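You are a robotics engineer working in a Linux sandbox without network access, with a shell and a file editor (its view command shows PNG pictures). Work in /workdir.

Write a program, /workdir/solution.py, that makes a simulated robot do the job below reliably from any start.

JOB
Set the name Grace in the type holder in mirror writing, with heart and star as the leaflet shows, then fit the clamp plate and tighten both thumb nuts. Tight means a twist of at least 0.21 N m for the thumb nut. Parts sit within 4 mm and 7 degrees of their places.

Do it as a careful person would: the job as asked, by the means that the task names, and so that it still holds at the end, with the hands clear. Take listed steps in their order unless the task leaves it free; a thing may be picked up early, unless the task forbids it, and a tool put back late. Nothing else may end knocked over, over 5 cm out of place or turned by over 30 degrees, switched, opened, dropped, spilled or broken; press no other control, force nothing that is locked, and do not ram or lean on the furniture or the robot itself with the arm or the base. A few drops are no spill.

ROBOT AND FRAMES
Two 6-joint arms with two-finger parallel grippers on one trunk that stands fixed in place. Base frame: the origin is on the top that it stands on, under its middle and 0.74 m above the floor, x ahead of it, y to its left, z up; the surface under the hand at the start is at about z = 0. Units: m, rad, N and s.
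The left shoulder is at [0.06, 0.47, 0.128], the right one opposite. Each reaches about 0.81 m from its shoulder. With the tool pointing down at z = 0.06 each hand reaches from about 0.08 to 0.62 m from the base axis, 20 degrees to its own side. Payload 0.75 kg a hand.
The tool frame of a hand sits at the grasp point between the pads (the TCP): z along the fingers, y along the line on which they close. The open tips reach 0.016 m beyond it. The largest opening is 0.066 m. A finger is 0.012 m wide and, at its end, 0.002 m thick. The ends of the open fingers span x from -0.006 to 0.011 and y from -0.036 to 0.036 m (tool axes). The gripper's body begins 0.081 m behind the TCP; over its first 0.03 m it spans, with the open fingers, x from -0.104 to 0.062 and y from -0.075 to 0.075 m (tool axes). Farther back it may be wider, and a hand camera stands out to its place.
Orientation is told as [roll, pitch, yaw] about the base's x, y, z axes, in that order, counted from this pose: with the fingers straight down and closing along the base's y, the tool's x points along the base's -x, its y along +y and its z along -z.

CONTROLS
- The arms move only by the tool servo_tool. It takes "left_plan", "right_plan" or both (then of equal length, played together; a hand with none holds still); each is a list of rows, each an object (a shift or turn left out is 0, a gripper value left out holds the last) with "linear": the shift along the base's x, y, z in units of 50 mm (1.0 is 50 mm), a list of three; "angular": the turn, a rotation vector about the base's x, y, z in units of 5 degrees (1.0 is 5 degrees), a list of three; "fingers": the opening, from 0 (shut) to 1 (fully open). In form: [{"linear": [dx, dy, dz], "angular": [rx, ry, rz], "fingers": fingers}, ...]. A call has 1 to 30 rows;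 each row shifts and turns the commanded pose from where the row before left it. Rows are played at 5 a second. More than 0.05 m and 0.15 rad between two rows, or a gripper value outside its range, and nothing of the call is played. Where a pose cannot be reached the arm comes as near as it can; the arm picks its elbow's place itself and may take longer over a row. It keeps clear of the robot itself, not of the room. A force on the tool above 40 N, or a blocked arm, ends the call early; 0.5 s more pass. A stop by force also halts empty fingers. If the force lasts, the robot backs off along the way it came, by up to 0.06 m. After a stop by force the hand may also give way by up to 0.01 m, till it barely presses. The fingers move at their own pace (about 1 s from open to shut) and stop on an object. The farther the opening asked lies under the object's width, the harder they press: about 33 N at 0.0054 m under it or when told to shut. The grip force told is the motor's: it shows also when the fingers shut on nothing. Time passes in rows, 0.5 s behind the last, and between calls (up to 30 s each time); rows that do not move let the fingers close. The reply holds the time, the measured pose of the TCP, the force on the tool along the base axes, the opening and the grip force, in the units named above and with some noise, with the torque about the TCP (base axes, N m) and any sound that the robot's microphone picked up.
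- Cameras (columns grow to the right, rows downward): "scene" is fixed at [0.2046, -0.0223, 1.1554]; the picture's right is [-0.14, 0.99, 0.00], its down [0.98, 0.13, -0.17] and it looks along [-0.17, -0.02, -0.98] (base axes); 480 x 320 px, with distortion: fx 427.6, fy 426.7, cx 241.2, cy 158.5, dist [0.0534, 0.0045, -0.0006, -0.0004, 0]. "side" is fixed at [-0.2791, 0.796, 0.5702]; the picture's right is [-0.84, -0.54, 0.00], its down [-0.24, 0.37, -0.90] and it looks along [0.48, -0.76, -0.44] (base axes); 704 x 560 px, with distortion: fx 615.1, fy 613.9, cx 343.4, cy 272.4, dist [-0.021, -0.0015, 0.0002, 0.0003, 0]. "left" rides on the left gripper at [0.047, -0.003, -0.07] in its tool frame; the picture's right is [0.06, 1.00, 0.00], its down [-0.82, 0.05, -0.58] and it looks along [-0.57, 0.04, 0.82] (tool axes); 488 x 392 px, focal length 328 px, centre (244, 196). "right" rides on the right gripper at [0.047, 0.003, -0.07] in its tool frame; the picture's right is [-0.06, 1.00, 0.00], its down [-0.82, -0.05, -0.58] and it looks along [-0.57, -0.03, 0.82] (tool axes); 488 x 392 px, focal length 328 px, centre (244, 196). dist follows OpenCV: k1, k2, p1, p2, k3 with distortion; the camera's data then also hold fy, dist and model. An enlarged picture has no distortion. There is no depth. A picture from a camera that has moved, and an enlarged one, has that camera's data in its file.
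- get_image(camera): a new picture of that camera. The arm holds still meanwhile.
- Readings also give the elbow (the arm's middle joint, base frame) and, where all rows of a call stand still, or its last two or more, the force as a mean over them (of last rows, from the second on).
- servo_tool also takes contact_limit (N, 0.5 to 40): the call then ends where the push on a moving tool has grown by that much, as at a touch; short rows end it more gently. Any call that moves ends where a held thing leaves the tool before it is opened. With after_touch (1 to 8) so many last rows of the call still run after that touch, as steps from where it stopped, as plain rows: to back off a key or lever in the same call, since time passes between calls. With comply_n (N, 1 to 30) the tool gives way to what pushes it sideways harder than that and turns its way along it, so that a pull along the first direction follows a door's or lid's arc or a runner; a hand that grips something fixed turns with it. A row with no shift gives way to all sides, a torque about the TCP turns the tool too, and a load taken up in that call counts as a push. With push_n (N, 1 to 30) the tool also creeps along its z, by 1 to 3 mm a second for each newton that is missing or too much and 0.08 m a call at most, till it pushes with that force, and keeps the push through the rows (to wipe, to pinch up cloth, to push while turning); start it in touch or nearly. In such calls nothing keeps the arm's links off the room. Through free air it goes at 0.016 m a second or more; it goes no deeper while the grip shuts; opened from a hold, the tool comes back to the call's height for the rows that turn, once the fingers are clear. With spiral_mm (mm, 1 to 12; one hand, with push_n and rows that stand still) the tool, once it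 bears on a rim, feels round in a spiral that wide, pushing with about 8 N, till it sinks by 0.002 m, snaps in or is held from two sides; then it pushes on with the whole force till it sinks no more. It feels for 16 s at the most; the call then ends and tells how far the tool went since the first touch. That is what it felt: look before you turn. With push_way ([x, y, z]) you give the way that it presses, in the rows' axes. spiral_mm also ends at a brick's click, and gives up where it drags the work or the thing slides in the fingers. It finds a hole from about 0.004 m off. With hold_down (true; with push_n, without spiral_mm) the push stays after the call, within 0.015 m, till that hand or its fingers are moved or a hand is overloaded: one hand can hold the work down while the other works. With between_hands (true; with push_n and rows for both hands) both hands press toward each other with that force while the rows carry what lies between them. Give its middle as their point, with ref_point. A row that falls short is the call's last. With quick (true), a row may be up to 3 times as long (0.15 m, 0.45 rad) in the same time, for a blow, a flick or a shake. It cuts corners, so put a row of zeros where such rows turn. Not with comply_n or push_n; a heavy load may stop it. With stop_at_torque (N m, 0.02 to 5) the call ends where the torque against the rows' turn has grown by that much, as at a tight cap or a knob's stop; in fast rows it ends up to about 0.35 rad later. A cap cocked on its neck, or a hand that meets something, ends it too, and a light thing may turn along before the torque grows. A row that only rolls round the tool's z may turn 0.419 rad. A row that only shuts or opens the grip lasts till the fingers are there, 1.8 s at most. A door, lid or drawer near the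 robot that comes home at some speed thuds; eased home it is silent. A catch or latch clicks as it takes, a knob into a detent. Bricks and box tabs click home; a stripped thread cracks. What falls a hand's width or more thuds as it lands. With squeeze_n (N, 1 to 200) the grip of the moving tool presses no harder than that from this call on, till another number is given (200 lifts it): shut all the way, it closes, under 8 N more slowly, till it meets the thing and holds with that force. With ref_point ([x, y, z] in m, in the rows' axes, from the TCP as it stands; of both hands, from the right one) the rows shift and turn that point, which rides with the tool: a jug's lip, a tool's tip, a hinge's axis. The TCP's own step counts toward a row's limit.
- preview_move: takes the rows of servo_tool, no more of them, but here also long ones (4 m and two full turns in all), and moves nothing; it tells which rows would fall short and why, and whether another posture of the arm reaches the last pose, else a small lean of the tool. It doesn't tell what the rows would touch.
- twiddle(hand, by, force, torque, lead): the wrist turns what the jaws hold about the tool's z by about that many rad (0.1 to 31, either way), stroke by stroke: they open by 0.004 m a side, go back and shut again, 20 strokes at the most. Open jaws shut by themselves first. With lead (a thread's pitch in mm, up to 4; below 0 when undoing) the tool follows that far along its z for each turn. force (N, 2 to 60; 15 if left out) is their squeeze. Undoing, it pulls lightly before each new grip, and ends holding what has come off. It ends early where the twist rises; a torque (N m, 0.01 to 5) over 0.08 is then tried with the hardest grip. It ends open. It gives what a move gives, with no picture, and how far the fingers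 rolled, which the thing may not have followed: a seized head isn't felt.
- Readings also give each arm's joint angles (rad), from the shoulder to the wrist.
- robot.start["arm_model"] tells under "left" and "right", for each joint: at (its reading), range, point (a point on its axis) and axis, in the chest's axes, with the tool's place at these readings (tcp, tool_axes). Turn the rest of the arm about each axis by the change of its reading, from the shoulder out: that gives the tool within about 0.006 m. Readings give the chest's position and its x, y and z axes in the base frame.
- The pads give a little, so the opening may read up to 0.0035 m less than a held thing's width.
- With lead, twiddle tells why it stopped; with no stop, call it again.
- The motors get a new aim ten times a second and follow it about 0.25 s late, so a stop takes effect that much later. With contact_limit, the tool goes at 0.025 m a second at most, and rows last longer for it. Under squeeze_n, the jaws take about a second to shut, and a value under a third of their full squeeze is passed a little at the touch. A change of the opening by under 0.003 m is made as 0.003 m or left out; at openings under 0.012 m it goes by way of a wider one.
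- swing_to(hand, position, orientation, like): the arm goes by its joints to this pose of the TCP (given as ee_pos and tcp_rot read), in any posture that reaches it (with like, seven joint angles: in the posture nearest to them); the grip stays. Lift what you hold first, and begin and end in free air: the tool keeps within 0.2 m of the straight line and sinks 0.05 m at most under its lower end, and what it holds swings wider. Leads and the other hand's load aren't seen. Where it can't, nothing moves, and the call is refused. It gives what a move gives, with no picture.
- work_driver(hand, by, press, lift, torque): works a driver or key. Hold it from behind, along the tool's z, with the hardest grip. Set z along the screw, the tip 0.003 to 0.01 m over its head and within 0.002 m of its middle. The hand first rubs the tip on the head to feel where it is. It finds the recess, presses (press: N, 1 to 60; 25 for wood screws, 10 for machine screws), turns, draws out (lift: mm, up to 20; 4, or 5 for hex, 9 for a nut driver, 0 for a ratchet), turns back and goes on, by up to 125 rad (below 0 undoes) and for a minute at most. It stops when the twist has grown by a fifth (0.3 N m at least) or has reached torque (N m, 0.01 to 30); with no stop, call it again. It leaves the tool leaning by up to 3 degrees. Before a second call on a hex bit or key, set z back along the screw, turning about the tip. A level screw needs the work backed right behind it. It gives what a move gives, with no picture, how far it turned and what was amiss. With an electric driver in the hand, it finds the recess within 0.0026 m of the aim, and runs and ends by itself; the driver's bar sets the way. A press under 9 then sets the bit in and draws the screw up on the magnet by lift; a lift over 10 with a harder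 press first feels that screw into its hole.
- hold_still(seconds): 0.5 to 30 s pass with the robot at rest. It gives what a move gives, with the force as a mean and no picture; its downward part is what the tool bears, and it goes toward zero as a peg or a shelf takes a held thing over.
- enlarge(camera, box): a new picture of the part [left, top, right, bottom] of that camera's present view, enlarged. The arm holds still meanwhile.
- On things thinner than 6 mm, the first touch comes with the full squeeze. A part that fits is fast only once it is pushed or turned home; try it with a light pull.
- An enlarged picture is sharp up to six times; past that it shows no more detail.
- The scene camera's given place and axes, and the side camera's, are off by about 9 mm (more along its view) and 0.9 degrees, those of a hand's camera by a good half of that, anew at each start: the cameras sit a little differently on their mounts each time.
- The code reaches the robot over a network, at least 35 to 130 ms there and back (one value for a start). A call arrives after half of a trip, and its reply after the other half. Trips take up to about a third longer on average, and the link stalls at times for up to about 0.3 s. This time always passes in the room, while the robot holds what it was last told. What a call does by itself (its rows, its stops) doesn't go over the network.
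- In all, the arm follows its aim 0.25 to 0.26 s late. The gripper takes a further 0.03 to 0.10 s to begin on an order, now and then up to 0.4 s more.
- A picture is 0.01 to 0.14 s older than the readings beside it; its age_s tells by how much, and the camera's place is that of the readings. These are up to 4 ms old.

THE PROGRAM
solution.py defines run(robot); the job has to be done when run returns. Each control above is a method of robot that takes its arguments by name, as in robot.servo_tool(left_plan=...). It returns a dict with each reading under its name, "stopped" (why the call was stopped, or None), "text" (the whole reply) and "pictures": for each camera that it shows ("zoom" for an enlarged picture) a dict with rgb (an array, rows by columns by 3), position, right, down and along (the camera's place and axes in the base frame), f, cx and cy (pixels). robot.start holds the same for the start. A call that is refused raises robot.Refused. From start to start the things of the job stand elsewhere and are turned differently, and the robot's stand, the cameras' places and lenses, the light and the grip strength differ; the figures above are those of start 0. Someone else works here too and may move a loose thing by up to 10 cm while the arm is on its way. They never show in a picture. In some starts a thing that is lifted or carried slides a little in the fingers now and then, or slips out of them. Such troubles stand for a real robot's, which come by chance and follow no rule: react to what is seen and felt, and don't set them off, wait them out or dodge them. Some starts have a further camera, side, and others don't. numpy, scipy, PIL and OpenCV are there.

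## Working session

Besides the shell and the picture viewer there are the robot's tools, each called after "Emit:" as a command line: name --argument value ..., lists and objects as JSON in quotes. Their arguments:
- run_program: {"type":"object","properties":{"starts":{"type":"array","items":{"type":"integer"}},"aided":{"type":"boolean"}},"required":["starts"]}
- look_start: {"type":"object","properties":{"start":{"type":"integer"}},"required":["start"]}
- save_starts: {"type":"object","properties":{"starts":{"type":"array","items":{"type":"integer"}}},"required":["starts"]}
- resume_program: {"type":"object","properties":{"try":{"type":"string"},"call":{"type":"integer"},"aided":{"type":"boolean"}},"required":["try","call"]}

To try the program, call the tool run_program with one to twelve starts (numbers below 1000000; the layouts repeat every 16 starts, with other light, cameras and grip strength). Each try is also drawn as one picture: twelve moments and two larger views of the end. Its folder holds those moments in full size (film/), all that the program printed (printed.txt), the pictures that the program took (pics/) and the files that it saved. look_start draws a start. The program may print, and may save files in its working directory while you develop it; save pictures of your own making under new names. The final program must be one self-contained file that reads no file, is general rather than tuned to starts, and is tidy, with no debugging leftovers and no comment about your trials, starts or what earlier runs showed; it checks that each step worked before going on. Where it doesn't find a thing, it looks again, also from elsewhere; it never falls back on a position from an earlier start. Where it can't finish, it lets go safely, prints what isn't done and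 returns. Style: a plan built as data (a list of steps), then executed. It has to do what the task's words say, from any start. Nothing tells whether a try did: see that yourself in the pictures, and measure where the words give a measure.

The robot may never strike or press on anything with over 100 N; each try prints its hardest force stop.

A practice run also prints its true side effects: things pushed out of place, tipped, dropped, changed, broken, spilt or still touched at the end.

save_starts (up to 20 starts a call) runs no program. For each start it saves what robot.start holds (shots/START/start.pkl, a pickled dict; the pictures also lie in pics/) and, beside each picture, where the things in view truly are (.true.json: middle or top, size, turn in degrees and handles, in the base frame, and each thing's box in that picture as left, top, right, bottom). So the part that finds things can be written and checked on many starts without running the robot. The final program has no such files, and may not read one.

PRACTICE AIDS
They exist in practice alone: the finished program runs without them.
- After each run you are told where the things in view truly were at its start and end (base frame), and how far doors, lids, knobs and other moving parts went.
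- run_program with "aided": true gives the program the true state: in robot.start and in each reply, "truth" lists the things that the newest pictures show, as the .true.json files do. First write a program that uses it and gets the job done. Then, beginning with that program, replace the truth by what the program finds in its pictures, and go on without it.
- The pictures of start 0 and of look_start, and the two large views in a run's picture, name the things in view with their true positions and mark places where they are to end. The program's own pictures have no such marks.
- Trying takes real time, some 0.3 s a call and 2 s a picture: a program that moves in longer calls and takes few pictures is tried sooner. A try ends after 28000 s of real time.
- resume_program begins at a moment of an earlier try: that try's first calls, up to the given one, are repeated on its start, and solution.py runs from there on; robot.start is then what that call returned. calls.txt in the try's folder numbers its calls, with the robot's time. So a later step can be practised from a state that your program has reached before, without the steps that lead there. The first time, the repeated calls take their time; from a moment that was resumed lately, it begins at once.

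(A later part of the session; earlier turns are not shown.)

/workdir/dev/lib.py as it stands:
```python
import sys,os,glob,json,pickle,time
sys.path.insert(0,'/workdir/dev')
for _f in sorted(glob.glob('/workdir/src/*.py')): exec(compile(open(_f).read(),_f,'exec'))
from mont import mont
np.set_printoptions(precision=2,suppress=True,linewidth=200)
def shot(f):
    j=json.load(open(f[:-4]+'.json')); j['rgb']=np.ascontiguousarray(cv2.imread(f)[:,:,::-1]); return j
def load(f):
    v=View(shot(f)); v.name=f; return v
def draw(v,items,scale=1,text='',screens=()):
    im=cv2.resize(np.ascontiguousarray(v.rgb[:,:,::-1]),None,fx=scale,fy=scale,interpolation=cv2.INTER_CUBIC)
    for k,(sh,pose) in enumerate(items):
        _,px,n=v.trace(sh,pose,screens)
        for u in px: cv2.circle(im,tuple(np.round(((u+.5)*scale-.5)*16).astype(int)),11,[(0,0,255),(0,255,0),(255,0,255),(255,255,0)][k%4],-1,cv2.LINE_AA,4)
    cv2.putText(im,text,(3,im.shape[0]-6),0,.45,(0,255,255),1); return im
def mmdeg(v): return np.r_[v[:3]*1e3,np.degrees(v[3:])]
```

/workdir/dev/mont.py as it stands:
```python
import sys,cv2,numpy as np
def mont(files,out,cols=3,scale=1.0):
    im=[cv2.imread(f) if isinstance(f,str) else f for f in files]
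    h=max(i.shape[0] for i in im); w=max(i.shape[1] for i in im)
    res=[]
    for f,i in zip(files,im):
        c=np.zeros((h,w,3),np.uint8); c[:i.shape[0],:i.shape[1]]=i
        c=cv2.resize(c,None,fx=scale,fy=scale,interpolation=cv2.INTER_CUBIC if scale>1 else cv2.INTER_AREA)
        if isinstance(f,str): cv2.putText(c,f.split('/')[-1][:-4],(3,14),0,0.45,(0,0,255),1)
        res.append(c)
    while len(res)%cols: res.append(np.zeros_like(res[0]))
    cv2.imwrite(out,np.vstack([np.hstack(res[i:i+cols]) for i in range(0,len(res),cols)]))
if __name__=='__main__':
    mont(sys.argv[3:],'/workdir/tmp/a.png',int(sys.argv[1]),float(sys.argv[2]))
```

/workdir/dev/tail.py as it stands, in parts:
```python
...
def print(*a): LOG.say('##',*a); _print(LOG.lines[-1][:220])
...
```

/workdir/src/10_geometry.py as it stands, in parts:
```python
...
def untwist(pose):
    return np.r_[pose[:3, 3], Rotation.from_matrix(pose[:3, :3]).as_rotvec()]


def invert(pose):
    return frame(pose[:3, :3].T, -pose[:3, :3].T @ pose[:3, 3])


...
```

View /workdir/tmp/a.png

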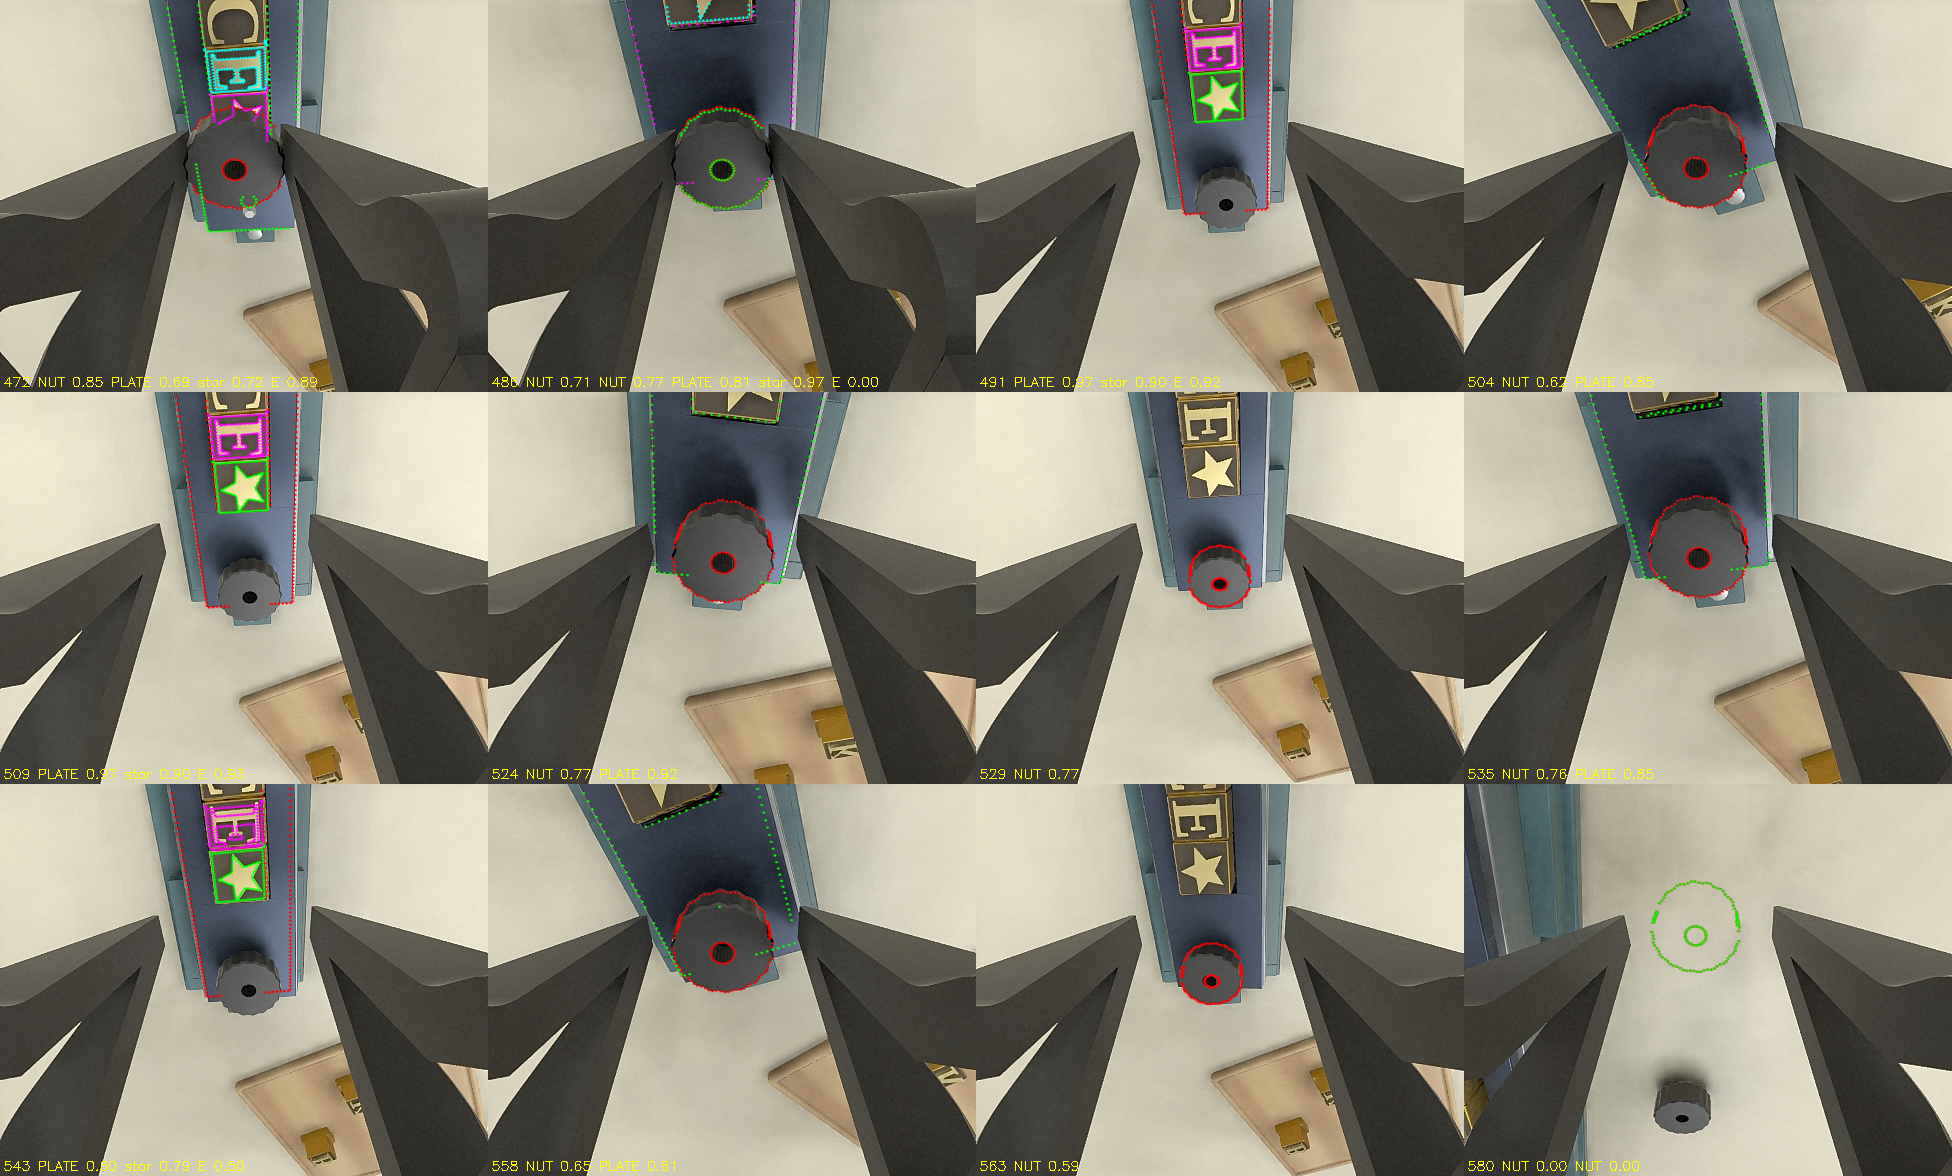

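```bash
cd /workdir && cat > dev/st.py <<'E'
from lib import *
for r in sys.argv[1:]:
  for d in sorted(glob.glob('runs/'+r+'*')):
    L,N=pickle.load(open(d+'/log.pkl','rb'))
    for n in N:
        if n['kind']!='state': continue
        S=pickle.loads(n['state']); w=S['world']; e=lambda k:mmdeg(w['errors'][w['slots'][k]]).round(1); sg=np.sqrt(np.diag(w['covariance']))
        print(n['call'],n['step'][-12:],'tool',e(('right','tool')),(sg[w['slots']['right','tool']][:3]*1e3).round(1),'joints',np.degrees(w['errors'][w['slots']['right','joints']]).round(1),'local',e(('right','local')),'H',mmdeg(untwist(w['poses']['holder'])).round(1) if 'holder' in w['poses'] else '')
    print([mmdeg(untwist(invert(a['told_mount'])@a['mount'])) for a in S['arms']])
E
python3 dev/st.py 024; awk '$1<135' runs/024_start2/trace.txt | cut -c1-170
```

```text
0 eras' places tool [0. 0. 0. 0. 0. 0.] [3. 3. 3.] joints [0. 0. 0. 0. 0. 0.] local [0. 0. 0. 0. 0. 0.] H 
4 he type star tool [0. 0. 0. 0. 0. 0.] [3. 3. 3.] joints [0. 0. 0. 0. 0. 0.] local [0. 0. 0. 0. 0. 0.] H 
76 t the type E tool [ 1.7  0.3 -2.  -0.1 -0.2  0. ] [2.2 2.2 2.1] joints [-1.1 -0.6  0.3  3.3 -0.1  1. ] local [-0.4 -0.2  0.4 -0.   0.2 -0. ] H [ 301.2 -100.7   25.8    0.1   -0.   -89.6]
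133 t the type C tool [ 1.7  0.6 -2.6 -0.2 -0.3  0. ] [2.1 2.1 1.8] joints [-1.  -0.5  0.1  3.2 -0.   1.1] local [-0.2 -0.1  0.2  0.   0.2  0. ] H [301.  -99.7  25.7   0.1  -0.1 -89.7]
186 t the type A tool [ 1.6  0.9 -2.6 -0.3 -0.3  0. ] [1.8 2.  1.5] joints [-1.  -0.5  0.1  3.1 -0.1  1.2] local [-0.2 -0.1  0.1 -0.1  0.1 -0. ] H [300.9 -99.7  25.7   0.2  -0.1 -89.7]
239 t the type R tool [ 1.7  1.  -2.7 -0.3 -0.4  0. ] [1.7 1.9 1.4] joints [-1.  -0.5  0.1  2.9 -0.1  1.5] local [-0.  -0.  -0.1 -0.  -0.   0. ] H [300.7 -99.7  25.6   0.2  -0.1 -90. ]
298 t the type G tool [ 1.7  1.6 -2.6 -0.3 -0.4  0. ] [1.6 1.9 1.2] joints [-1.  -0.5  0.1  3.  -0.   1.4] local [-0.1 -0.2 -0.1 -0.   0.   0. ] H [300.6 -99.6  25.6   0.2  -0.1 -89.9]
359 e type heart tool [ 1.5  1.8 -2.2 -0.3 -0.4  0. ] [1.5 1.8 1.1] joints [-1.  -0.6  0.1  2.9 -0.1  1.5] local [ 0.1 -0.3 -0.3  0.   0.  -0. ] H [300.5 -99.6  25.6   0.3  -0.1 -90. ]
418  clamp plate tool [ 1.6  1.6 -2.  -0.3 -0.4  0. ] [1.3 1.7 1. ] joints [-1.  -0.6  0.2  2.9 -0.1  1.6] local [ 0.1 -0.5 -0.1  0.1  0.   0. ] H [300.5 -99.9  25.6   0.3  -0.  -90. ]
460  the far nut tool [ 1.7  0.6 -1.5 -0.3 -0.2  0. ] [1.2 1.5 0.9] joints [-1.  -0.8  0.3  3.  -0.2  1.6] local [-0.  -0.1  0.4 -0.1  0.2 -0. ] H [300.4 -99.9  25.5   0.4  -0.  -90.1]
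574 the near nut tool [ 1.4  0.7 -1.2 -0.3 -0.3  0. ] [0.7 1.  0.9] joints [-0.9 -0.7  0.3  2.9 -0.1  1.8] local [-0.2 -0.2 -0.6 -0.  -0.1 -0.3] H [ 300.4 -100.    25.3    0.4   -0.   -90. ]
664  the far nut tool [ 1.4  0.5 -0.8 -0.2 -0.2  0. ] [0.6 0.9 0.8] joints [-0.9 -0.8  0.4  3.  -0.2  1.8] local [-0.1  1.  -0.7  0.  -0.1 -0.2] H [ 300.4 -100.3   25.4    0.3   -0.1  -90. ]
739 the near nut tool [ 1.5  0.8 -1.1 -0.2 -0.2  0. ] [0.6 0.8 0.8] joints [-0.9 -0.7  0.3  3.  -0.2  1.8] local [-1.8 -0.6 -1.4 -0.1 -0.3 -0.1] H [ 300.4 -100.3   25.4    0.3   -0.1  -89.9]
[array([ 4.16, -0.17, -8.14,  0.08,  0.54,  0.43]), array([ 3.11,  3.26, -1.56,  0.21, -0.53, -0.1 ])]
0 t0 STEP find the hand cameras' places
4 t12 STEP set the type star
20 t12   take_in ['A', 'B', 'C', 'E', 'G', 'K', 'R', 'far nut', 'heart', 'holder', 'near nut', 'plate', 'spot', 'star'] room 0.065 he0.96 st0.96 K0.92 A0.89 R0.87 C0.86 G
21 t24   pick right star False [  0.   0.   0.   0. 180.   0.] 0.066
29 t39   go l star [ 1.  -0.  44.8] miss [-2.9  1.6 -3.1  0.1  1.   0.1] F [ 0.6  2.2 -1.3] st0.86
31 t40   go l star [ 1.  -0.  44.8] miss [-0.3  0.1 -1.9  0.   0.4  0. ] F [ 0.2 -0.9 -0.4] st0.88
33 t42   go l star [ 1.  -0.  28.3] miss [-0.7 -0.3  0.2 -0.1  0.1  0. ] F [ 0.  -1.1 -0.1] st0.84
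36 t44   pick left star True [ -1.    0.  -28.5   0.2  -0.1  -0.1] 0.0204
44 t56   put_down left
49 t63   go r star [-1.   0.  44.8] miss [-2.3  0.1 -1.1  0.  -0.   0. ] F [0.4 0.1 0.2] st0.84
51 t64   go r star [-1.   0.  44.8] miss [-0.9 -0.  -1.4  0.1 -0.2  0. ] F [ 0.7 -0.1 -0.2] st0.83
53 t66   go r star [-1.   0.  28.3] miss [-0.7  0.3  1.5  0.4  0.1 -0.2] F [ 0.1  1.8 -0.4] st0.84
55 t67   go r star [-1.   0.  28.3] miss [-0.3 -0.5  1.2  0.1  0.   0.2] F [0.7 1.8 0.1] st0.84
58 t70   pick right star True [ -1.2  -0.  -29.5  -0.1  -0.2 179.8] 0.0204
62 t75   go r holder [-47.8   0.   20. ] miss [-1.7 -0.1  2.6  0.2  0.3 -0. ] F [-0.8  0.9 -1.6] st0.78 st0.79 HO0.84
64 t76   go r holder [-48.3   0.    6. ] miss [-1.4  0.2  1.6  0.   0.3 -0.1] F [ 0.1 -0.3 -1.6] st0.66 st0.70 HO0.88
66 t78   go r holder [-50.8   0.    2. ] miss [-0.2 -0.6 -0.9 -0.3  1.2 -0.1] F [-2.8 -4.9 -2.6] st0.66 st0.86 HO0.87
68 t80   go r holder [-50.8   0.   -5. ] miss [ 0.3 -0.4 -0.5 -0.1 -0.3 -0.4] F [ 0.1  0.2 -0.2] st0.75 st0.75 HO0.88
70 t81   go r holder [-50.8   0.   -9. ] miss [ 1.4  0.1  4.4  0.3 -2.7 -0.1] F [-0.1  0.6  0.2] st0.69 st0.84 HO0.85
72 t83   go r holder [-55.3   1.5  -8. ] miss [ 3.3 -1.1  2.9 -0.2 -1.3 -0.3] F [-3.6 -5.2  9.3] st0.78 st0.76 HO0.81
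76 t86   check star [-0.4  0.8  0.9  0.6  0.4 -0.4] st0.70
76 t86 STEP set the type E
76 t86   pick right E False [  0.   0.   0.   0. 180.   0.] 0.0322
82 t95   go l E [ 1.  -0.  44.8] miss [-0.8  1.   1.2  0.3 -0.   0.1] F [ 1.7 -1.9 -1.3] E0.91
84 t97   go l E [ 1.  -0.  28.3] miss [-1.4  0.3  0.3  0.  -0.3  0. ] F [ 0.4 -1.3  0.1] E0.88
86 t98   go l E [ 1.  -0.  28.3] miss [-2.1 -0.  -0.6 -0.   0.1 -0.1] F [ 0.1 -0.1 -0.9] E0.89
88 t100   go l E [ 1.  -0.  28.3] miss [-2.   0.4 -0.6  0.1  0.2 -0.1] F [-1.5  2.1 -0.8] E0.89
90 t101   go l E [ 1.  -0.  28.3] miss [-1.4  0.3 -0.2  0.1  0.1 -0. ] F [-0.3 -0.3 -0.2] E0.89
93 t104   pick left E True [  0.4   0.  -28.1  -0.    0.1   0. ] 0.0202
101 t116   put_down left
106 t123   go r E [-1.  -0.  44.8] miss [-2.3 -0.7 -0.2  0.4  0.  -0.3] F [ 1.2  3.6 -0.2] E0.88
108 t124   go r E [-1.  -0.  44.8] miss [-1.6 -0.6 -0.8  0.2  0.1  0.3] F [ 0.4  2.2 -0.1] E0.88
110 t126   go r E [-1.  -0.  28.3] miss [-0.7 -0.6  0.6  0.3 -0.  -0.1] F [-0.2  0.2  0.2] E0.86
113 t128   pick right E True [  -2.    -0.   -29.     0.1    0.4 -179.9] 0.0202
117 t133   go r holder [-30.1   0.   20. ] miss [-2.1  0.5  1.5 -0.2  0.1 -0.1] F [1.8 3.1 0.4] E0.86 HO0.83 st0.98
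119 t134   go r holder [-30.1   0.   20. ] miss [-0.6  0.1 -0.7 -0.2 -0.1 -0. ] F [ 0.2  1.5 -1.1] E0.88 HO0.83 st0.97
121 t136   go r holder [-30.6   0.    6. ] miss [0.3 0.2 1.3 0.2 0.1 0.2] F [-0.4 -0.4 -1.7] E0.80 HO0.84 st0.98
123 t138   go r holder [-33.1   0.    2. ] miss [ 0.8 -0.2  0.2  0.   1.1  0. ] F [-1.3 -3.5 -1.1] E0.72 E0.78 HO0.78 st0.98
125 t140   go r holder [-33.1   0.   -5. ] miss [ 0.5 -0.6 -1.6 -0.  -0.3 -0.3] F [ 1.   0.  -0.2] E0.72 E0.74 HO0.93 st0.96
127 t141   go r holder [-33.1   0.   -9. ] miss [-0.9 -0.1  1.8  0.1  0.1 -0.4] F [-0.4 -0.1 -0.5] E0.68 E0.69 HO0.94 st0.98
129 t143   go r holder [-37.6   1.5  -8. ] miss [ 2.  -1.5  1.  -0.2 -0.4  0.1] F [-1.4 -1.7 -1.4] E0.70 E0.69 HO0.87 st0.99
133 t146   check E [ 0.2  0.7  0.4  1.2 -0.2 -0.4] E0.68
133 t146 STEP set the type C
133 t146   pick right C False [  0.   0.   0.   0. 180.   0.] 0.0322
```

```bash
cd /workdir && wc -l src/*.py dev/*.py && cat build.sh
```

```text
    83 src/10_geometry.py
    86 src/20_shapes.py
   167 src/30_vision.py
   110 src/40_parts.py
    77 src/50_map.py
   189 src/60_arm.py
   139 src/70_survey.py
   449 src/80_job.py
    14 dev/a1.py
    26 dev/a2.py
    17 dev/a3.py
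     9 dev/a4.py
    15 dev/a5.py
    15 dev/a6.py
    23 dev/a7.py
    18 dev/a8.py
    29 dev/a9.py
    13 dev/aid.py
    23 dev/base.py
    25 dev/e1.py
    32 dev/e10.py
    29 dev/e11.py
    22 dev/e12.py
    10 dev/e2.py
    17 dev/e3.py
    18 dev/e4.py
     7 dev/e5.py
    16 dev/e6.py
    20 dev/e7.py
    18 dev/e8.py
    37 dev/e9.py
    29 dev/f1.py
    32 dev/f2.py
    40 dev/f3.py
    32 dev/fake.py
    31 dev/g1.py
    55 dev/g2.py
    19 dev/g3.py
    32 dev/g4.py
    33 dev/g5.py
    44 dev/g6.py
    23 dev/kin.py
    15 dev/lay.py
    16 dev/lib.py
    14 dev/mont.py
    17 dev/n1.py
    11 dev/n2.py
    12 dev/p1.py
    14 dev/pick.py
     8 dev/refit.py
     7 dev/resume.py
    24 dev/rig.py
    11 dev/s0.py
    11 dev/s1.py
    19 dev/s2.py
    27 dev/s3.py
    21 dev/show.py
     9 dev/st.py
     2 dev/sub.py
     9 dev/t1.py
    22 dev/t2.py
    38 dev/t3.py
    24 dev/t4.py
    64 dev/tail.py
    35 dev/vis0.py
  2553 total
#!/bin/sh
# ./build.sh            final program;  ./build.sh dev [extra files]   with logging
cd /workdir
if [ "$1" = dev ]; then shift; cat src/*.py "$@" dev/tail.py > solution.py; else cat src/*.py > solution.py; fi
python3 -m py_compile solution.py && wc -l solution.py
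```

```bash
cd /workdir && cat src/80_job.py
```

```text
# ------------------------------------------------------------------ handling things

ROW = ["star", "E", "C", "A", "R", "G", "heart"]
STUDS = {"far nut": -STUD_OFFSET, "near nut": STUD_OFFSET}
SHAPES = {**TYPES, "holder": HOLDER, "plate": PLATE, **dict.fromkeys(STUDS, NUT)}
HALF_TURN = spin(Z, math.pi)
TRAVEL_LEVEL = 58 * MM

# How a thing is taken: its width and height, the fingers' opening, the height of their tips, the place of its middle
# along the tool's x, and the turns about its own z at which it is the same to the fingers.
Grip = namedtuple("Grip", "width height opening tips ahead turns")
GRIPS = {
    **dict.fromkeys(TYPES, Grip(TYPE_BODY, TYPE_HEIGHT, 40 * MM, 11.5 * MM, MM, [np.eye(4), HALF_TURN])),
    **dict.fromkeys(STUDS, Grip(2 * NUT_RADIUS, NUT_HEIGHT, 44 * MM, 3 * MM, 0.5 * MM,
                                [spin(Z, k * 20 * DEG) for k in range(18)])),
    "plate": Grip(PLATE_SIZE[1], PLATE_HEIGHT, 54 * MM, 0.5 * MM, 2 * MM, [np.eye(4), HALF_TURN]),
}

# Where the table is looked at from: a camera, and the bearing of the arms, counted toward the middle.
OUTLOOKS = [("scene", -45), ("scene", -80), ("right", 20), ("right", 60), ("right", 100), ("left", 50), ("left", 90)]


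def grasp_of(name, lean=0.0):
    """The tool's pose in the frame of a thing that it takes, leaning about the line on which the fingers close."""
    grip = GRIPS[name]
    middle = shift(z=(grip.tips + grip.height) / 2)
    upright = DOWN @ shift(x=-grip.ahead, z=-FINGER_TIP - grip.tips)
    return shift(z=4 * MM * abs(lean)) @ middle @ spin(Y, lean) @ invert(middle) @ upright


def within(miss, xyz, rpy):
    return (abs(miss) <= np.sqrt(np.diag(spread(xyz, rpy)))).all()


class Hands:
    """Finds, takes, carries and puts down things. `known` are those whose place on the map is believed,
    `placed` those that are in the holder."""

    def __init__(self, robot):
        self.robot, self.world = robot, Map()
        self.arms = self.left, self.right = [Arm(robot, self.world, side) for side in ("left", "right")]
        self.world.enter(("scene", "mount"), spread(12, 0.9))
        self.known, self.placed, self.room = set(), [], 0.0

    # -------------------------------------------------------------- seeing

    def survey(self, *names):
        """Look over the table, from one place after another, till these things are known."""
        for camera, bearing in OUTLOOKS:
            if self.known.issuperset(names):
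                return
            for arm in self.arms:
                self.park(arm, bearing * DEG, 0.2)
            if camera == "scene":
                view = View(self.robot.get_image(camera=camera)["pictures"][camera])
                sight = Sight(view, camera, view.told, {"mount": np.eye(6)}, np.eye(4))
            else:
                sight = getattr(self, camera).look()
            pose = self.world.camera(sight)
            self.take_in(Chart(enlargements(self.robot, camera, sight.view, pose), pose), sight)
        if not self.known.issuperset(names):
            raise Trouble("cannot find " + ", ".join(sorted(set(names) - self.known)))

    def take_in(self, chart, sight):
        """Enter in the map what the chart shows of the things that are not known."""
        poses = self.world.poses
        nuts = [nut for nut in chart.nuts()
                if all(math.dist(nut[:3, 3], poses[name][:3, 3]) > 25 * MM for name in self.known & set(STUDS))]
        found = {**chart.types(), **dict(zip(["holder"], chart.holders())), **dict(zip(["plate"], chart.plates())),
                 **dict(zip([name for name in STUDS if name not in self.known], nuts))}
        if sight.sensor == "scene":
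            found["spot"], self.room = chart.free_spot([arm.shoulder for arm in self.arms])
            self.known.discard("spot")
        for name in sorted(set(found) - self.known):
            doubt = spread((0, 0, 5), (14, 3, 0)) if name == "plate" else spread((0, 0, 0.3), (0.1, 0.1, 0))
            self.world.sighted(name, sight, found[name], doubt)
            self.known.add(name)

    def screens(self, arm, sight, name):
        """The things that may hide part of the named one."""
        eye = invert(self.world.camera(sight))
        others = [(SHAPES[other], eye @ self.world.poses[other]) for other in ["holder"] + self.placed if other != name]
        if arm.load:
            others.append((SHAPES[arm.load], invert(arm.mount) @ arm.hold))
        return others

    def see(self, arm, sight, name):
        """Find the thing in this picture and enter that in the map. Tells whether it was there."""
        guess, doubt, _ = self.world.expect(name, sight)
        screens = self.screens(arm, sight, name)
        found = locate(SHAPES[name], sight.view, guess, doubt, screens)
        if found.share < 0.55 or found.count < 40:
            return False
        if name in TYPES and math.dist(found.pose[:3, 3], guess[:3, 3]) > 8 * MM:
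            if any(fit(other, sight.view, guess, doubt, screens, start=found.pose).share > found.share + 0.02
                   for other in TYPES.values()):
                return False
        self.world.learn(name, sight, found)
        return True

    def see_load(self, arm, sight):
        """Find how the load sits between the fingers. Tells whether it is there."""
        guess, best = invert(arm.mount) @ arm.hold, None
        for slack in (0.4, 2.5):
            doubt = spread(np.multiply((1, 0.5, 1), slack), (1, 2 * slack + 1, 1))
            found = locate(SHAPES[arm.load], sight.view, guess, doubt)
            best = found if best is None or found.share > best.share + 0.05 else best
            if best.share > 0.8:
                break
        if best.share > 0.55:
            arm.hold = arm.mount @ best.pose
        return best.share > 0.55

    def watch(self, arm, marks):
        """Take a picture and find the load and the marks in it. At least one of the marks has to show."""
        sight = arm.look()
        if arm.load and not self.see_load(arm, sight):
            raise Trouble(f"{arm.load} is not seen in the hand")
        for slack in (0, 3):
            self.world.loosen((arm.side, "local"), spread(slack, slack / 6))
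            if any([self.see(arm, sight, name) for name in marks]) or not marks:
                return
        if marks[0] not in self.placed:
            self.known.discard(marks[0])
        raise Trouble(f"{marks[0]} is not where it was")

    # -------------------------------------------------------------- moving

    def route(self, arm, pose):
        """The way to a pose of the tool: up, inward, round the shoulder, outward and down."""
        hanging = abs(arm.hold[2, 3]) + 0.1 * SHAPES[arm.load].radius if arm.load else FINGER_TIP
        start, end = (arm.polar(shift(z=max(0, TRAVEL_LEVEL + hanging - at[2, 3])) @ at) for at in (arm.pose, pose))
        trunk = arm.polar(np.eye(4))[1]
        crossing = (start[1] - trunk) * (end[1] - trunk) < 0
        between = []
        if crossing or abs(end[1] - start[1]) > 25 * DEG:
            radius = np.clip(min(start[0], end[0]), 0.2, 0.27 if crossing else REACH)
            between = [np.r_[radius, at[1], max(start[2], end[2]), at[3:]] for at in (start, end)]
        return [arm.from_polar(polar) for polar in (start, *between, end)] + [pose]

    def travel(self, arm, pose, opening=None):
        arm.move(*self.route(arm, pose), opening=opening)

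    def park(self, arm, bearing=50 * DEG, height=0.12):
        """Draw the hand in to its shoulder, at a bearing that is counted toward the middle."""
        inward = -np.sign(arm.shoulder[1])
        pose = arm.from_polar(np.array([0.21, inward * bearing, height, 0, 0, 0]))
        if math.dist(pose[:3, 3], arm.pose[:3, 3]) > 20 * MM:
            self.travel(arm, pose)

    def go(self, arm, anchor, goal, marks, **options):
        """Move the load, or the empty tool, to a pose in the anchor's frame, and look. Gives the miss."""
        arm.move(self.world.poses[anchor] @ goal @ invert(arm.hold), **{"pace": SLOW, **options})
        self.watch(arm, marks)
        return gap(goal, invert(self.world.poses[anchor]) @ arm.pose @ arm.hold)

    def steer(self, arm, anchor, goal, marks, xyz, rpy):
        """Go there and correct, till the miss is within so many millimetres and degrees or hardly more."""
        for tries in range(7):
            miss = self.go(arm, anchor, goal, marks)
            if within(miss / (1 + 0.25 * tries), xyz, rpy):
                return
        raise Trouble(f"the {arm.side} hand does not come to rest over {anchor}")

    def easiest(self, arm, poses):
        """The index of the tool pose, among those in reach, that is easiest on the wrist; None without any."""
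        easy = -np.sign(arm.shoulder[1]) * 45 * DEG
        for index in sorted(range(len(poses)), key=lambda index: abs(arm.polar(poses[index])[5] - easy)):
            if arm.reaches(*self.route(arm, poses[index])):
                return index
        return None

    # -------------------------------------------------------------- taking and putting down

    def approach(self, arm, name, grasp, marks):
        """Bring the open fingers round a thing, with the tool at `grasp` in its frame."""
        world, grip = self.world, GRIPS[name]
        clear = grip.height - grip.tips + 5 * MM
        looks = [(20 * MM, 110 * MM)] * (arm.doubt(name, world.poses[name] @ grasp) > 8 * MM) + [(0, 45 * MM)]
        for back, height in looks:
            self.travel(arm, world.poses[name] @ shift(z=clear + height) @ grasp @ shift(x=back), grip.opening)
            self.watch(arm, marks)
        uphill = world.poses[name][2, 1]
        grasp = shift(0, 5 * MM * uphill, 2.5 * MM * abs(uphill)) @ grasp
        self.steer(arm, name, shift(z=clear) @ grasp, marks, (2, 2, 3), 2)
        self.steer(arm, name, grasp, marks, 1.2, 1.5)

    def pick(self, arm, name, turns, leans):
        """Take a thing in one of these ways. Tells whether any of them was in reach."""
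        for lean in leans:
            grasps = [turn @ grasp_of(name, lean * DEG) for turn in turns]
            index = self.easiest(arm, [self.world.poses[name] @ grasp for grasp in grasps])
            if index is not None:
                break
        else:
            return False
        self.approach(arm, name, grasps[index], [name])
        hold = invert(arm.pose) @ self.world.poses[name]
        arm.grip(0, squeeze_n=200)
        if not -4.5 * MM < arm.opening - GRIPS[name].width < 1.5 * MM:
            arm.grip(GRIPS[name].opening)
            raise Trouble(f"the fingers did not close on {name}")
        arm.load, arm.hold = name, shift(y=-hold[1, 3]) @ hold
        arm.move(shift(z=10 * MM) @ arm.pose, pace=SLOW)
        self.watch(arm, [])
        return True

    def release(self, arm, pose, doubt):
        """Let go of the load, which is then expected at this pose, and lift the hand."""
        name = arm.load
        arm.grip(GRIPS[name].width + 11 * MM)
        arm.load, arm.hold = None, np.eye(4)
        self.world.put(name, pose, doubt)
        arm.move(shift(z=30 * MM) @ arm.pose, pace=2 * SLOW)

    def put_down(self, arm):
        """Stand the load on the free spot, turned as it will be in the holder, and draw the hand back."""
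        name = arm.load
        if self.room < SHAPES[name].radius + 12 * MM:
            raise Trouble(f"there is no room to put {name} down")
        spots = [self.world.poses["spot"] @ turn for turn in GRIPS[name].turns]
        spots = spots[:1] if name in TYPES and self.easiest(arm, [spots[0] @ invert(arm.hold)]) == 0 else spots
        spot = spots[self.easiest(arm, [spot @ invert(arm.hold) for spot in spots]) or 0]
        self.travel(arm, shift(z=12 * MM) @ spot @ invert(arm.hold))
        self.watch(arm, [])
        for depth in np.array([3, 7, 11]) * MM:
            arm.move(shift(z=-depth) @ spot @ invert(arm.hold), pace=SLOW, touching=True)
            x, y, z = (arm.pose @ arm.hold)[:3, 3]
            if z > 2.5 * MM - depth:
                break
        self.release(arm, level((x, y, 0), yaw_of(spot)), spread((3, 3, 0.2), (0.1, 0.1, 3)))
        self.park(arm)

    def fetch(self, name):
        """Get a thing into the right hand, held as it is to be fitted. What that hand cannot take so
        goes to the free spot first."""
        turns = GRIPS[name].turns
        fitting = [HALF_TURN] if name in TYPES else turns, (0, -20, 20) if name == "plate" else (0,)
        if self.left.load:
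            self.put_down(self.left)
        if self.right.load == name:
            return
        self.survey(name, "holder", "spot")
        self.park(self.left)
        if self.pick(self.right, name, *fitting):
            return
        self.park(self.right)
        for leans in ((0,), (22, -22, 30)):
            for arm in self.arms:
                if self.pick(arm, name, turns, leans):
                    self.put_down(arm)
                    if self.pick(self.right, name, *fitting):
                        return
                    raise Trouble(f"{name} is out of reach where it was put")
        self.known.discard(name)
        raise Trouble(f"{name} is out of reach")

    def recover(self):
        """After trouble: find out what the hands still hold, and lift them."""
        for arm in self.arms:
            if arm.load and arm.opening < GRIPS[arm.load].width - 5 * MM:
                self.known.discard(arm.load)
                arm.load, arm.hold = None, np.eye(4)
            arm.move(shift(z=np.clip(0.09 - arm.pose[2, 3], 0, 30 * MM)) @ arm.pose, pace=2 * SLOW)


# ------------------------------------------------------------------ the job

# Where a part is aimed at one try after another, in parts of its play.
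NUDGES = [(0, 0), (0, 0), (1, 0), (-1, 0), (0, -1), (0, 1), (0, 0), (1, -1), (-1, 1), (-1, -1), (1, 1), (0, 0)]
THREAD_PITCH, NUT_SEAT = 1.0, PLATE_HEIGHT
TIGHT = 0.31


def place_in_row(name):
    """The type's pose in the holder when the row is closed up at the end away from the handle."""
    before = sum(TYPES[other].width for other in ROW[:ROW.index(name)])
    return shift(before + TYPES[name].width / 2 - SLOT_SIZE[0] / 2, 0, -SLOT_DEPTH)


class Job(Hands):
    def prepare(self, _):
        for bearing in (-45, -70, -20):
            for arm in self.arms:
                self.park(arm, bearing * DEG, 0.2)
            if all([arm.calibrate() for arm in self.arms]):
                return
        raise Trouble("the hand cameras do not show the fingers")

    def in_holder(self, name):
        return invert(self.world.poses["holder"]) @ self.world.poses[name]

    def facing(self, goal):
        """The goal for the load, turned so that the camera is on the side of the handle."""
        arm = self.right
        return max((goal @ turn for turn in GRIPS[arm.load].turns), key=lambda pose: (pose @ invert(arm.hold))[0, 0])

    def hover(self, goal, marks):
        """Carry the load to a pose over the holder, and look."""
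        self.survey("holder")
        self.travel(self.right, self.world.poses["holder"] @ goal @ invert(self.right.hold))
        self.watch(self.right, marks)

    def enter(self, entry, marks, play, depth):
        """Lower the load by `depth` from the pose at which it meets its rim or stud, till it gets past that."""
        arm = self.right
        for nudge in NUDGES:
            aim = shift(*np.multiply(nudge, play) * MM) @ entry
            self.steer(arm, "holder", shift(z=2 * MM) @ aim, marks, (*np.maximum(play, 0.6), 1.2), (1.5, 1.5, 0.8))
            miss = self.go(arm, "holder", shift(z=-depth) @ aim, marks, pace=SLOW / 2, touching=True)
            if miss[2] < 0.55 * depth:
                return
        raise Trouble(f"{arm.load} does not go in")

    def check(self, name, goal, marks, xyz, rpy):
        """See that a part that was let go of sits where it should."""
        self.watch(self.right, marks)
        self.watch(self.right, [name])
        if not within(gap(goal, self.in_holder(name)), xyz, rpy):
            raise Trouble(f"{name} does not sit right")
        self.placed.append(name)

    def set_type(self, name):
        arm, goal, marks = self.right, place_in_row(name), ["holder"] + self.placed[-2:]
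        spare = SLOT_SIZE[0] / 2 - goal[0, 3] - TYPES[name].width / 2
        entry = shift(min(2.5 * MM, spare / 4), 0, SLOT_DEPTH) @ goal
        self.fetch(name)
        self.hover(shift(4 * MM, 0, 26 * MM) @ entry, marks)
        self.steer(arm, "holder", shift(3 * MM, 0, 20 * MM) @ entry, marks, (2, 3, 4), 2)
        self.steer(arm, "holder", shift(2.5 * MM, 0, 6 * MM) @ entry, marks, 2, 2)
        self.enter(entry, marks, (1.2 if spare > 5 * MM else 0.5, 0.4), 5 * MM)
        self.go(arm, "holder", shift(z=-SLOT_DEPTH - MM) @ entry, marks, pace=SLOW / 2, touching=True)
        miss = self.go(arm, "holder", shift(-2 * MM, 1.5 * MM) @ goal, marks, pace=SLOW / 3, touching=True)
        pose = self.world.poses["holder"] @ shift(miss[0] - 2 * MM, miss[1] + 1.5 * MM) @ goal
        self.release(arm, pose, spread((0.7, 0.7, 1), 1.5))
        self.check(name, goal, marks, (2.5, 2, 2), 5)

    def fit_plate(self, name):
        arm, marks = self.right, ROW[:5]
        if not arm.load:
            for x in (-30 * MM, 30 * MM):
                self.hover(shift(x, 0, 65 * MM) @ HALF_TURN @ DOWN, ["holder"] + ROW)
        self.fetch(name)
        goal = self.facing(np.eye(4))
        self.hover(shift(z=35 * MM) @ goal, marks)
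        self.steer(arm, "holder", shift(z=STUD_HEIGHT + 6 * MM) @ goal, marks, 2, 1)
        self.enter(shift(z=STUD_HEIGHT) @ goal, marks, (0.7, 0.6), 3.5 * MM)
        for y in np.array([1.5, 1, 0, 2, -1]) * MM:
            if self.go(arm, "holder", shift(0, y, 7 * MM) @ goal, marks, pace=SLOW / 2, touching=True)[2] < 3 * MM:
                break
        else:
            raise Trouble("the plate does not go over the types")
        self.go(arm, "holder", shift(0, MM, MM) @ goal, marks, pace=SLOW / 2, touching=True)
        self.release(arm, self.world.poses["holder"] @ goal, spread((0.7, 0.7, 1.5), 0.7))
        self.check(name, goal, marks, 2.5, 2)

    def start_nut(self, name):
        """Set a nut on its stud and give it a first turn."""
        arm, marks = self.right, ["plate"] + (ROW[:2] if STUDS[name] < 0 else ROW[-2:])
        self.fetch(name)
        entry = self.facing(shift(STUDS[name], 0, STUD_HEIGHT))
        self.hover(shift(45 * MM, 0, 25 * MM) @ entry, marks)
        self.steer(arm, "holder", shift(z=8 * MM) @ entry, marks, 2, 2)
        self.enter(entry, marks, (0.6, 0.6), 3.5 * MM)
        arm.twiddle(by=2 * math.pi, force=15, torque=0.08, lead=THREAD_PITCH)
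        self.placed.append(name)

    def straddle(self, name):
        """Bring the open fingers round a nut on its stud. Gives its height over its seat."""
        arm, world = self.right, self.world
        height = np.clip((arm.pose @ invert(grasp_of(name)))[2, 3] - HOLDER_LEVEL, NUT_SEAT, STUD_HEIGHT - 4 * MM)
        arm.move(shift(z=20 * MM) @ arm.pose, pace=2 * SLOW, opening=GRIPS[name].opening)
        world.put(name, world.poses["holder"] @ shift(STUDS[name], 0, height) @ HALF_TURN, spread((0.7, 0.7, 3), (1, 1, 8)))
        self.travel(arm, world.poses[name] @ shift(-40 * MM, 0, 40 * MM) @ grasp_of(name))
        self.watch(arm, ["plate"] + (ROW[:2] if STUDS[name] < 0 else ROW[-2:]))
        if not self.see(arm, arm.look(), name):
            self.placed.remove(name)
            self.known.discard(name)
            raise Trouble(f"{name} is not on its stud")
        self.steer(arm, name, shift(z=18 * MM) @ grasp_of(name), [name, "plate"], (2, 2, 3), 2)
        self.steer(arm, name, shift(z=MM) @ grasp_of(name), [name, "plate"], 0.8, (1.5, 1.5, 10))
        return self.in_holder(name)[2, 3] - NUT_SEAT

    def screw_on(self, name):
        if name not in self.placed:
            self.start_nut(name)
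        for _ in range(6):
            turns = self.straddle(name) / (THREAD_PITCH * MM)
            stopped = self.right.twiddle(by=2 * math.pi * np.clip(turns + 0.7, 1, 3), force=15, torque=0.08, lead=THREAD_PITCH)
            if stopped and turns < 4:
                return
        raise Trouble(f"{name} does not run down")

    def tighten(self, name):
        arm = self.right
        for _ in range(5):
            if self.straddle(name) > 1.5 * MM:
                self.screw_on(name)
                continue
            arm.grip(0, squeeze_n=200)
            torques = [0.0, 0.0]
            while min(torques[-2:]) < TIGHT and len(torques) < 24:
                arm.roll((2 if torques[-1] > 0.1 else 5) * DEG)
                torques.append(arm.torque)
            arm.grip(GRIPS[name].opening)
            if min(torques[-2:]) >= TIGHT:
                return
        raise Trouble(f"{name} does not get tight")

    def leave(self, _):
        """Put down whatever is held and draw the hands back."""
        for arm in self.arms:
            if arm.load:
                self.put_down(arm)
            self.park(arm, height=0.2)


TRIES = 5
PLAN = [
    ("find the hand cameras' places", Job.prepare, None),
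    *((f"set the type {name}", Job.set_type, name) for name in ROW),
    ("fit the clamp plate", Job.fit_plate, "plate"),
    *((f"screw on the {name}", Job.screw_on, name) for name in STUDS),
    *((f"tighten the {name}", Job.tighten, name) for name in STUDS),
]


def attempt(job, words, action, name):
    """Do one step, and try again after trouble. Tells whether it was done."""
    for tries in range(TRIES):
        try:
            if tries:
                job.recover()
            action(job, name)
            return True
        except (Trouble, job.robot.Refused) as trouble:
            print(f"{words}: {trouble}")
    return False


def run(robot):
    job, steps = Job(robot), list(PLAN)
    while steps and attempt(job, *steps[0]):
        steps.pop(0)
    if not attempt(job, "clear the hands", Job.leave, None):
        steps.append(("clear the hands",))
    print("Not done: " + "; ".join(step[0] for step in steps) if steps else "Done.")
```

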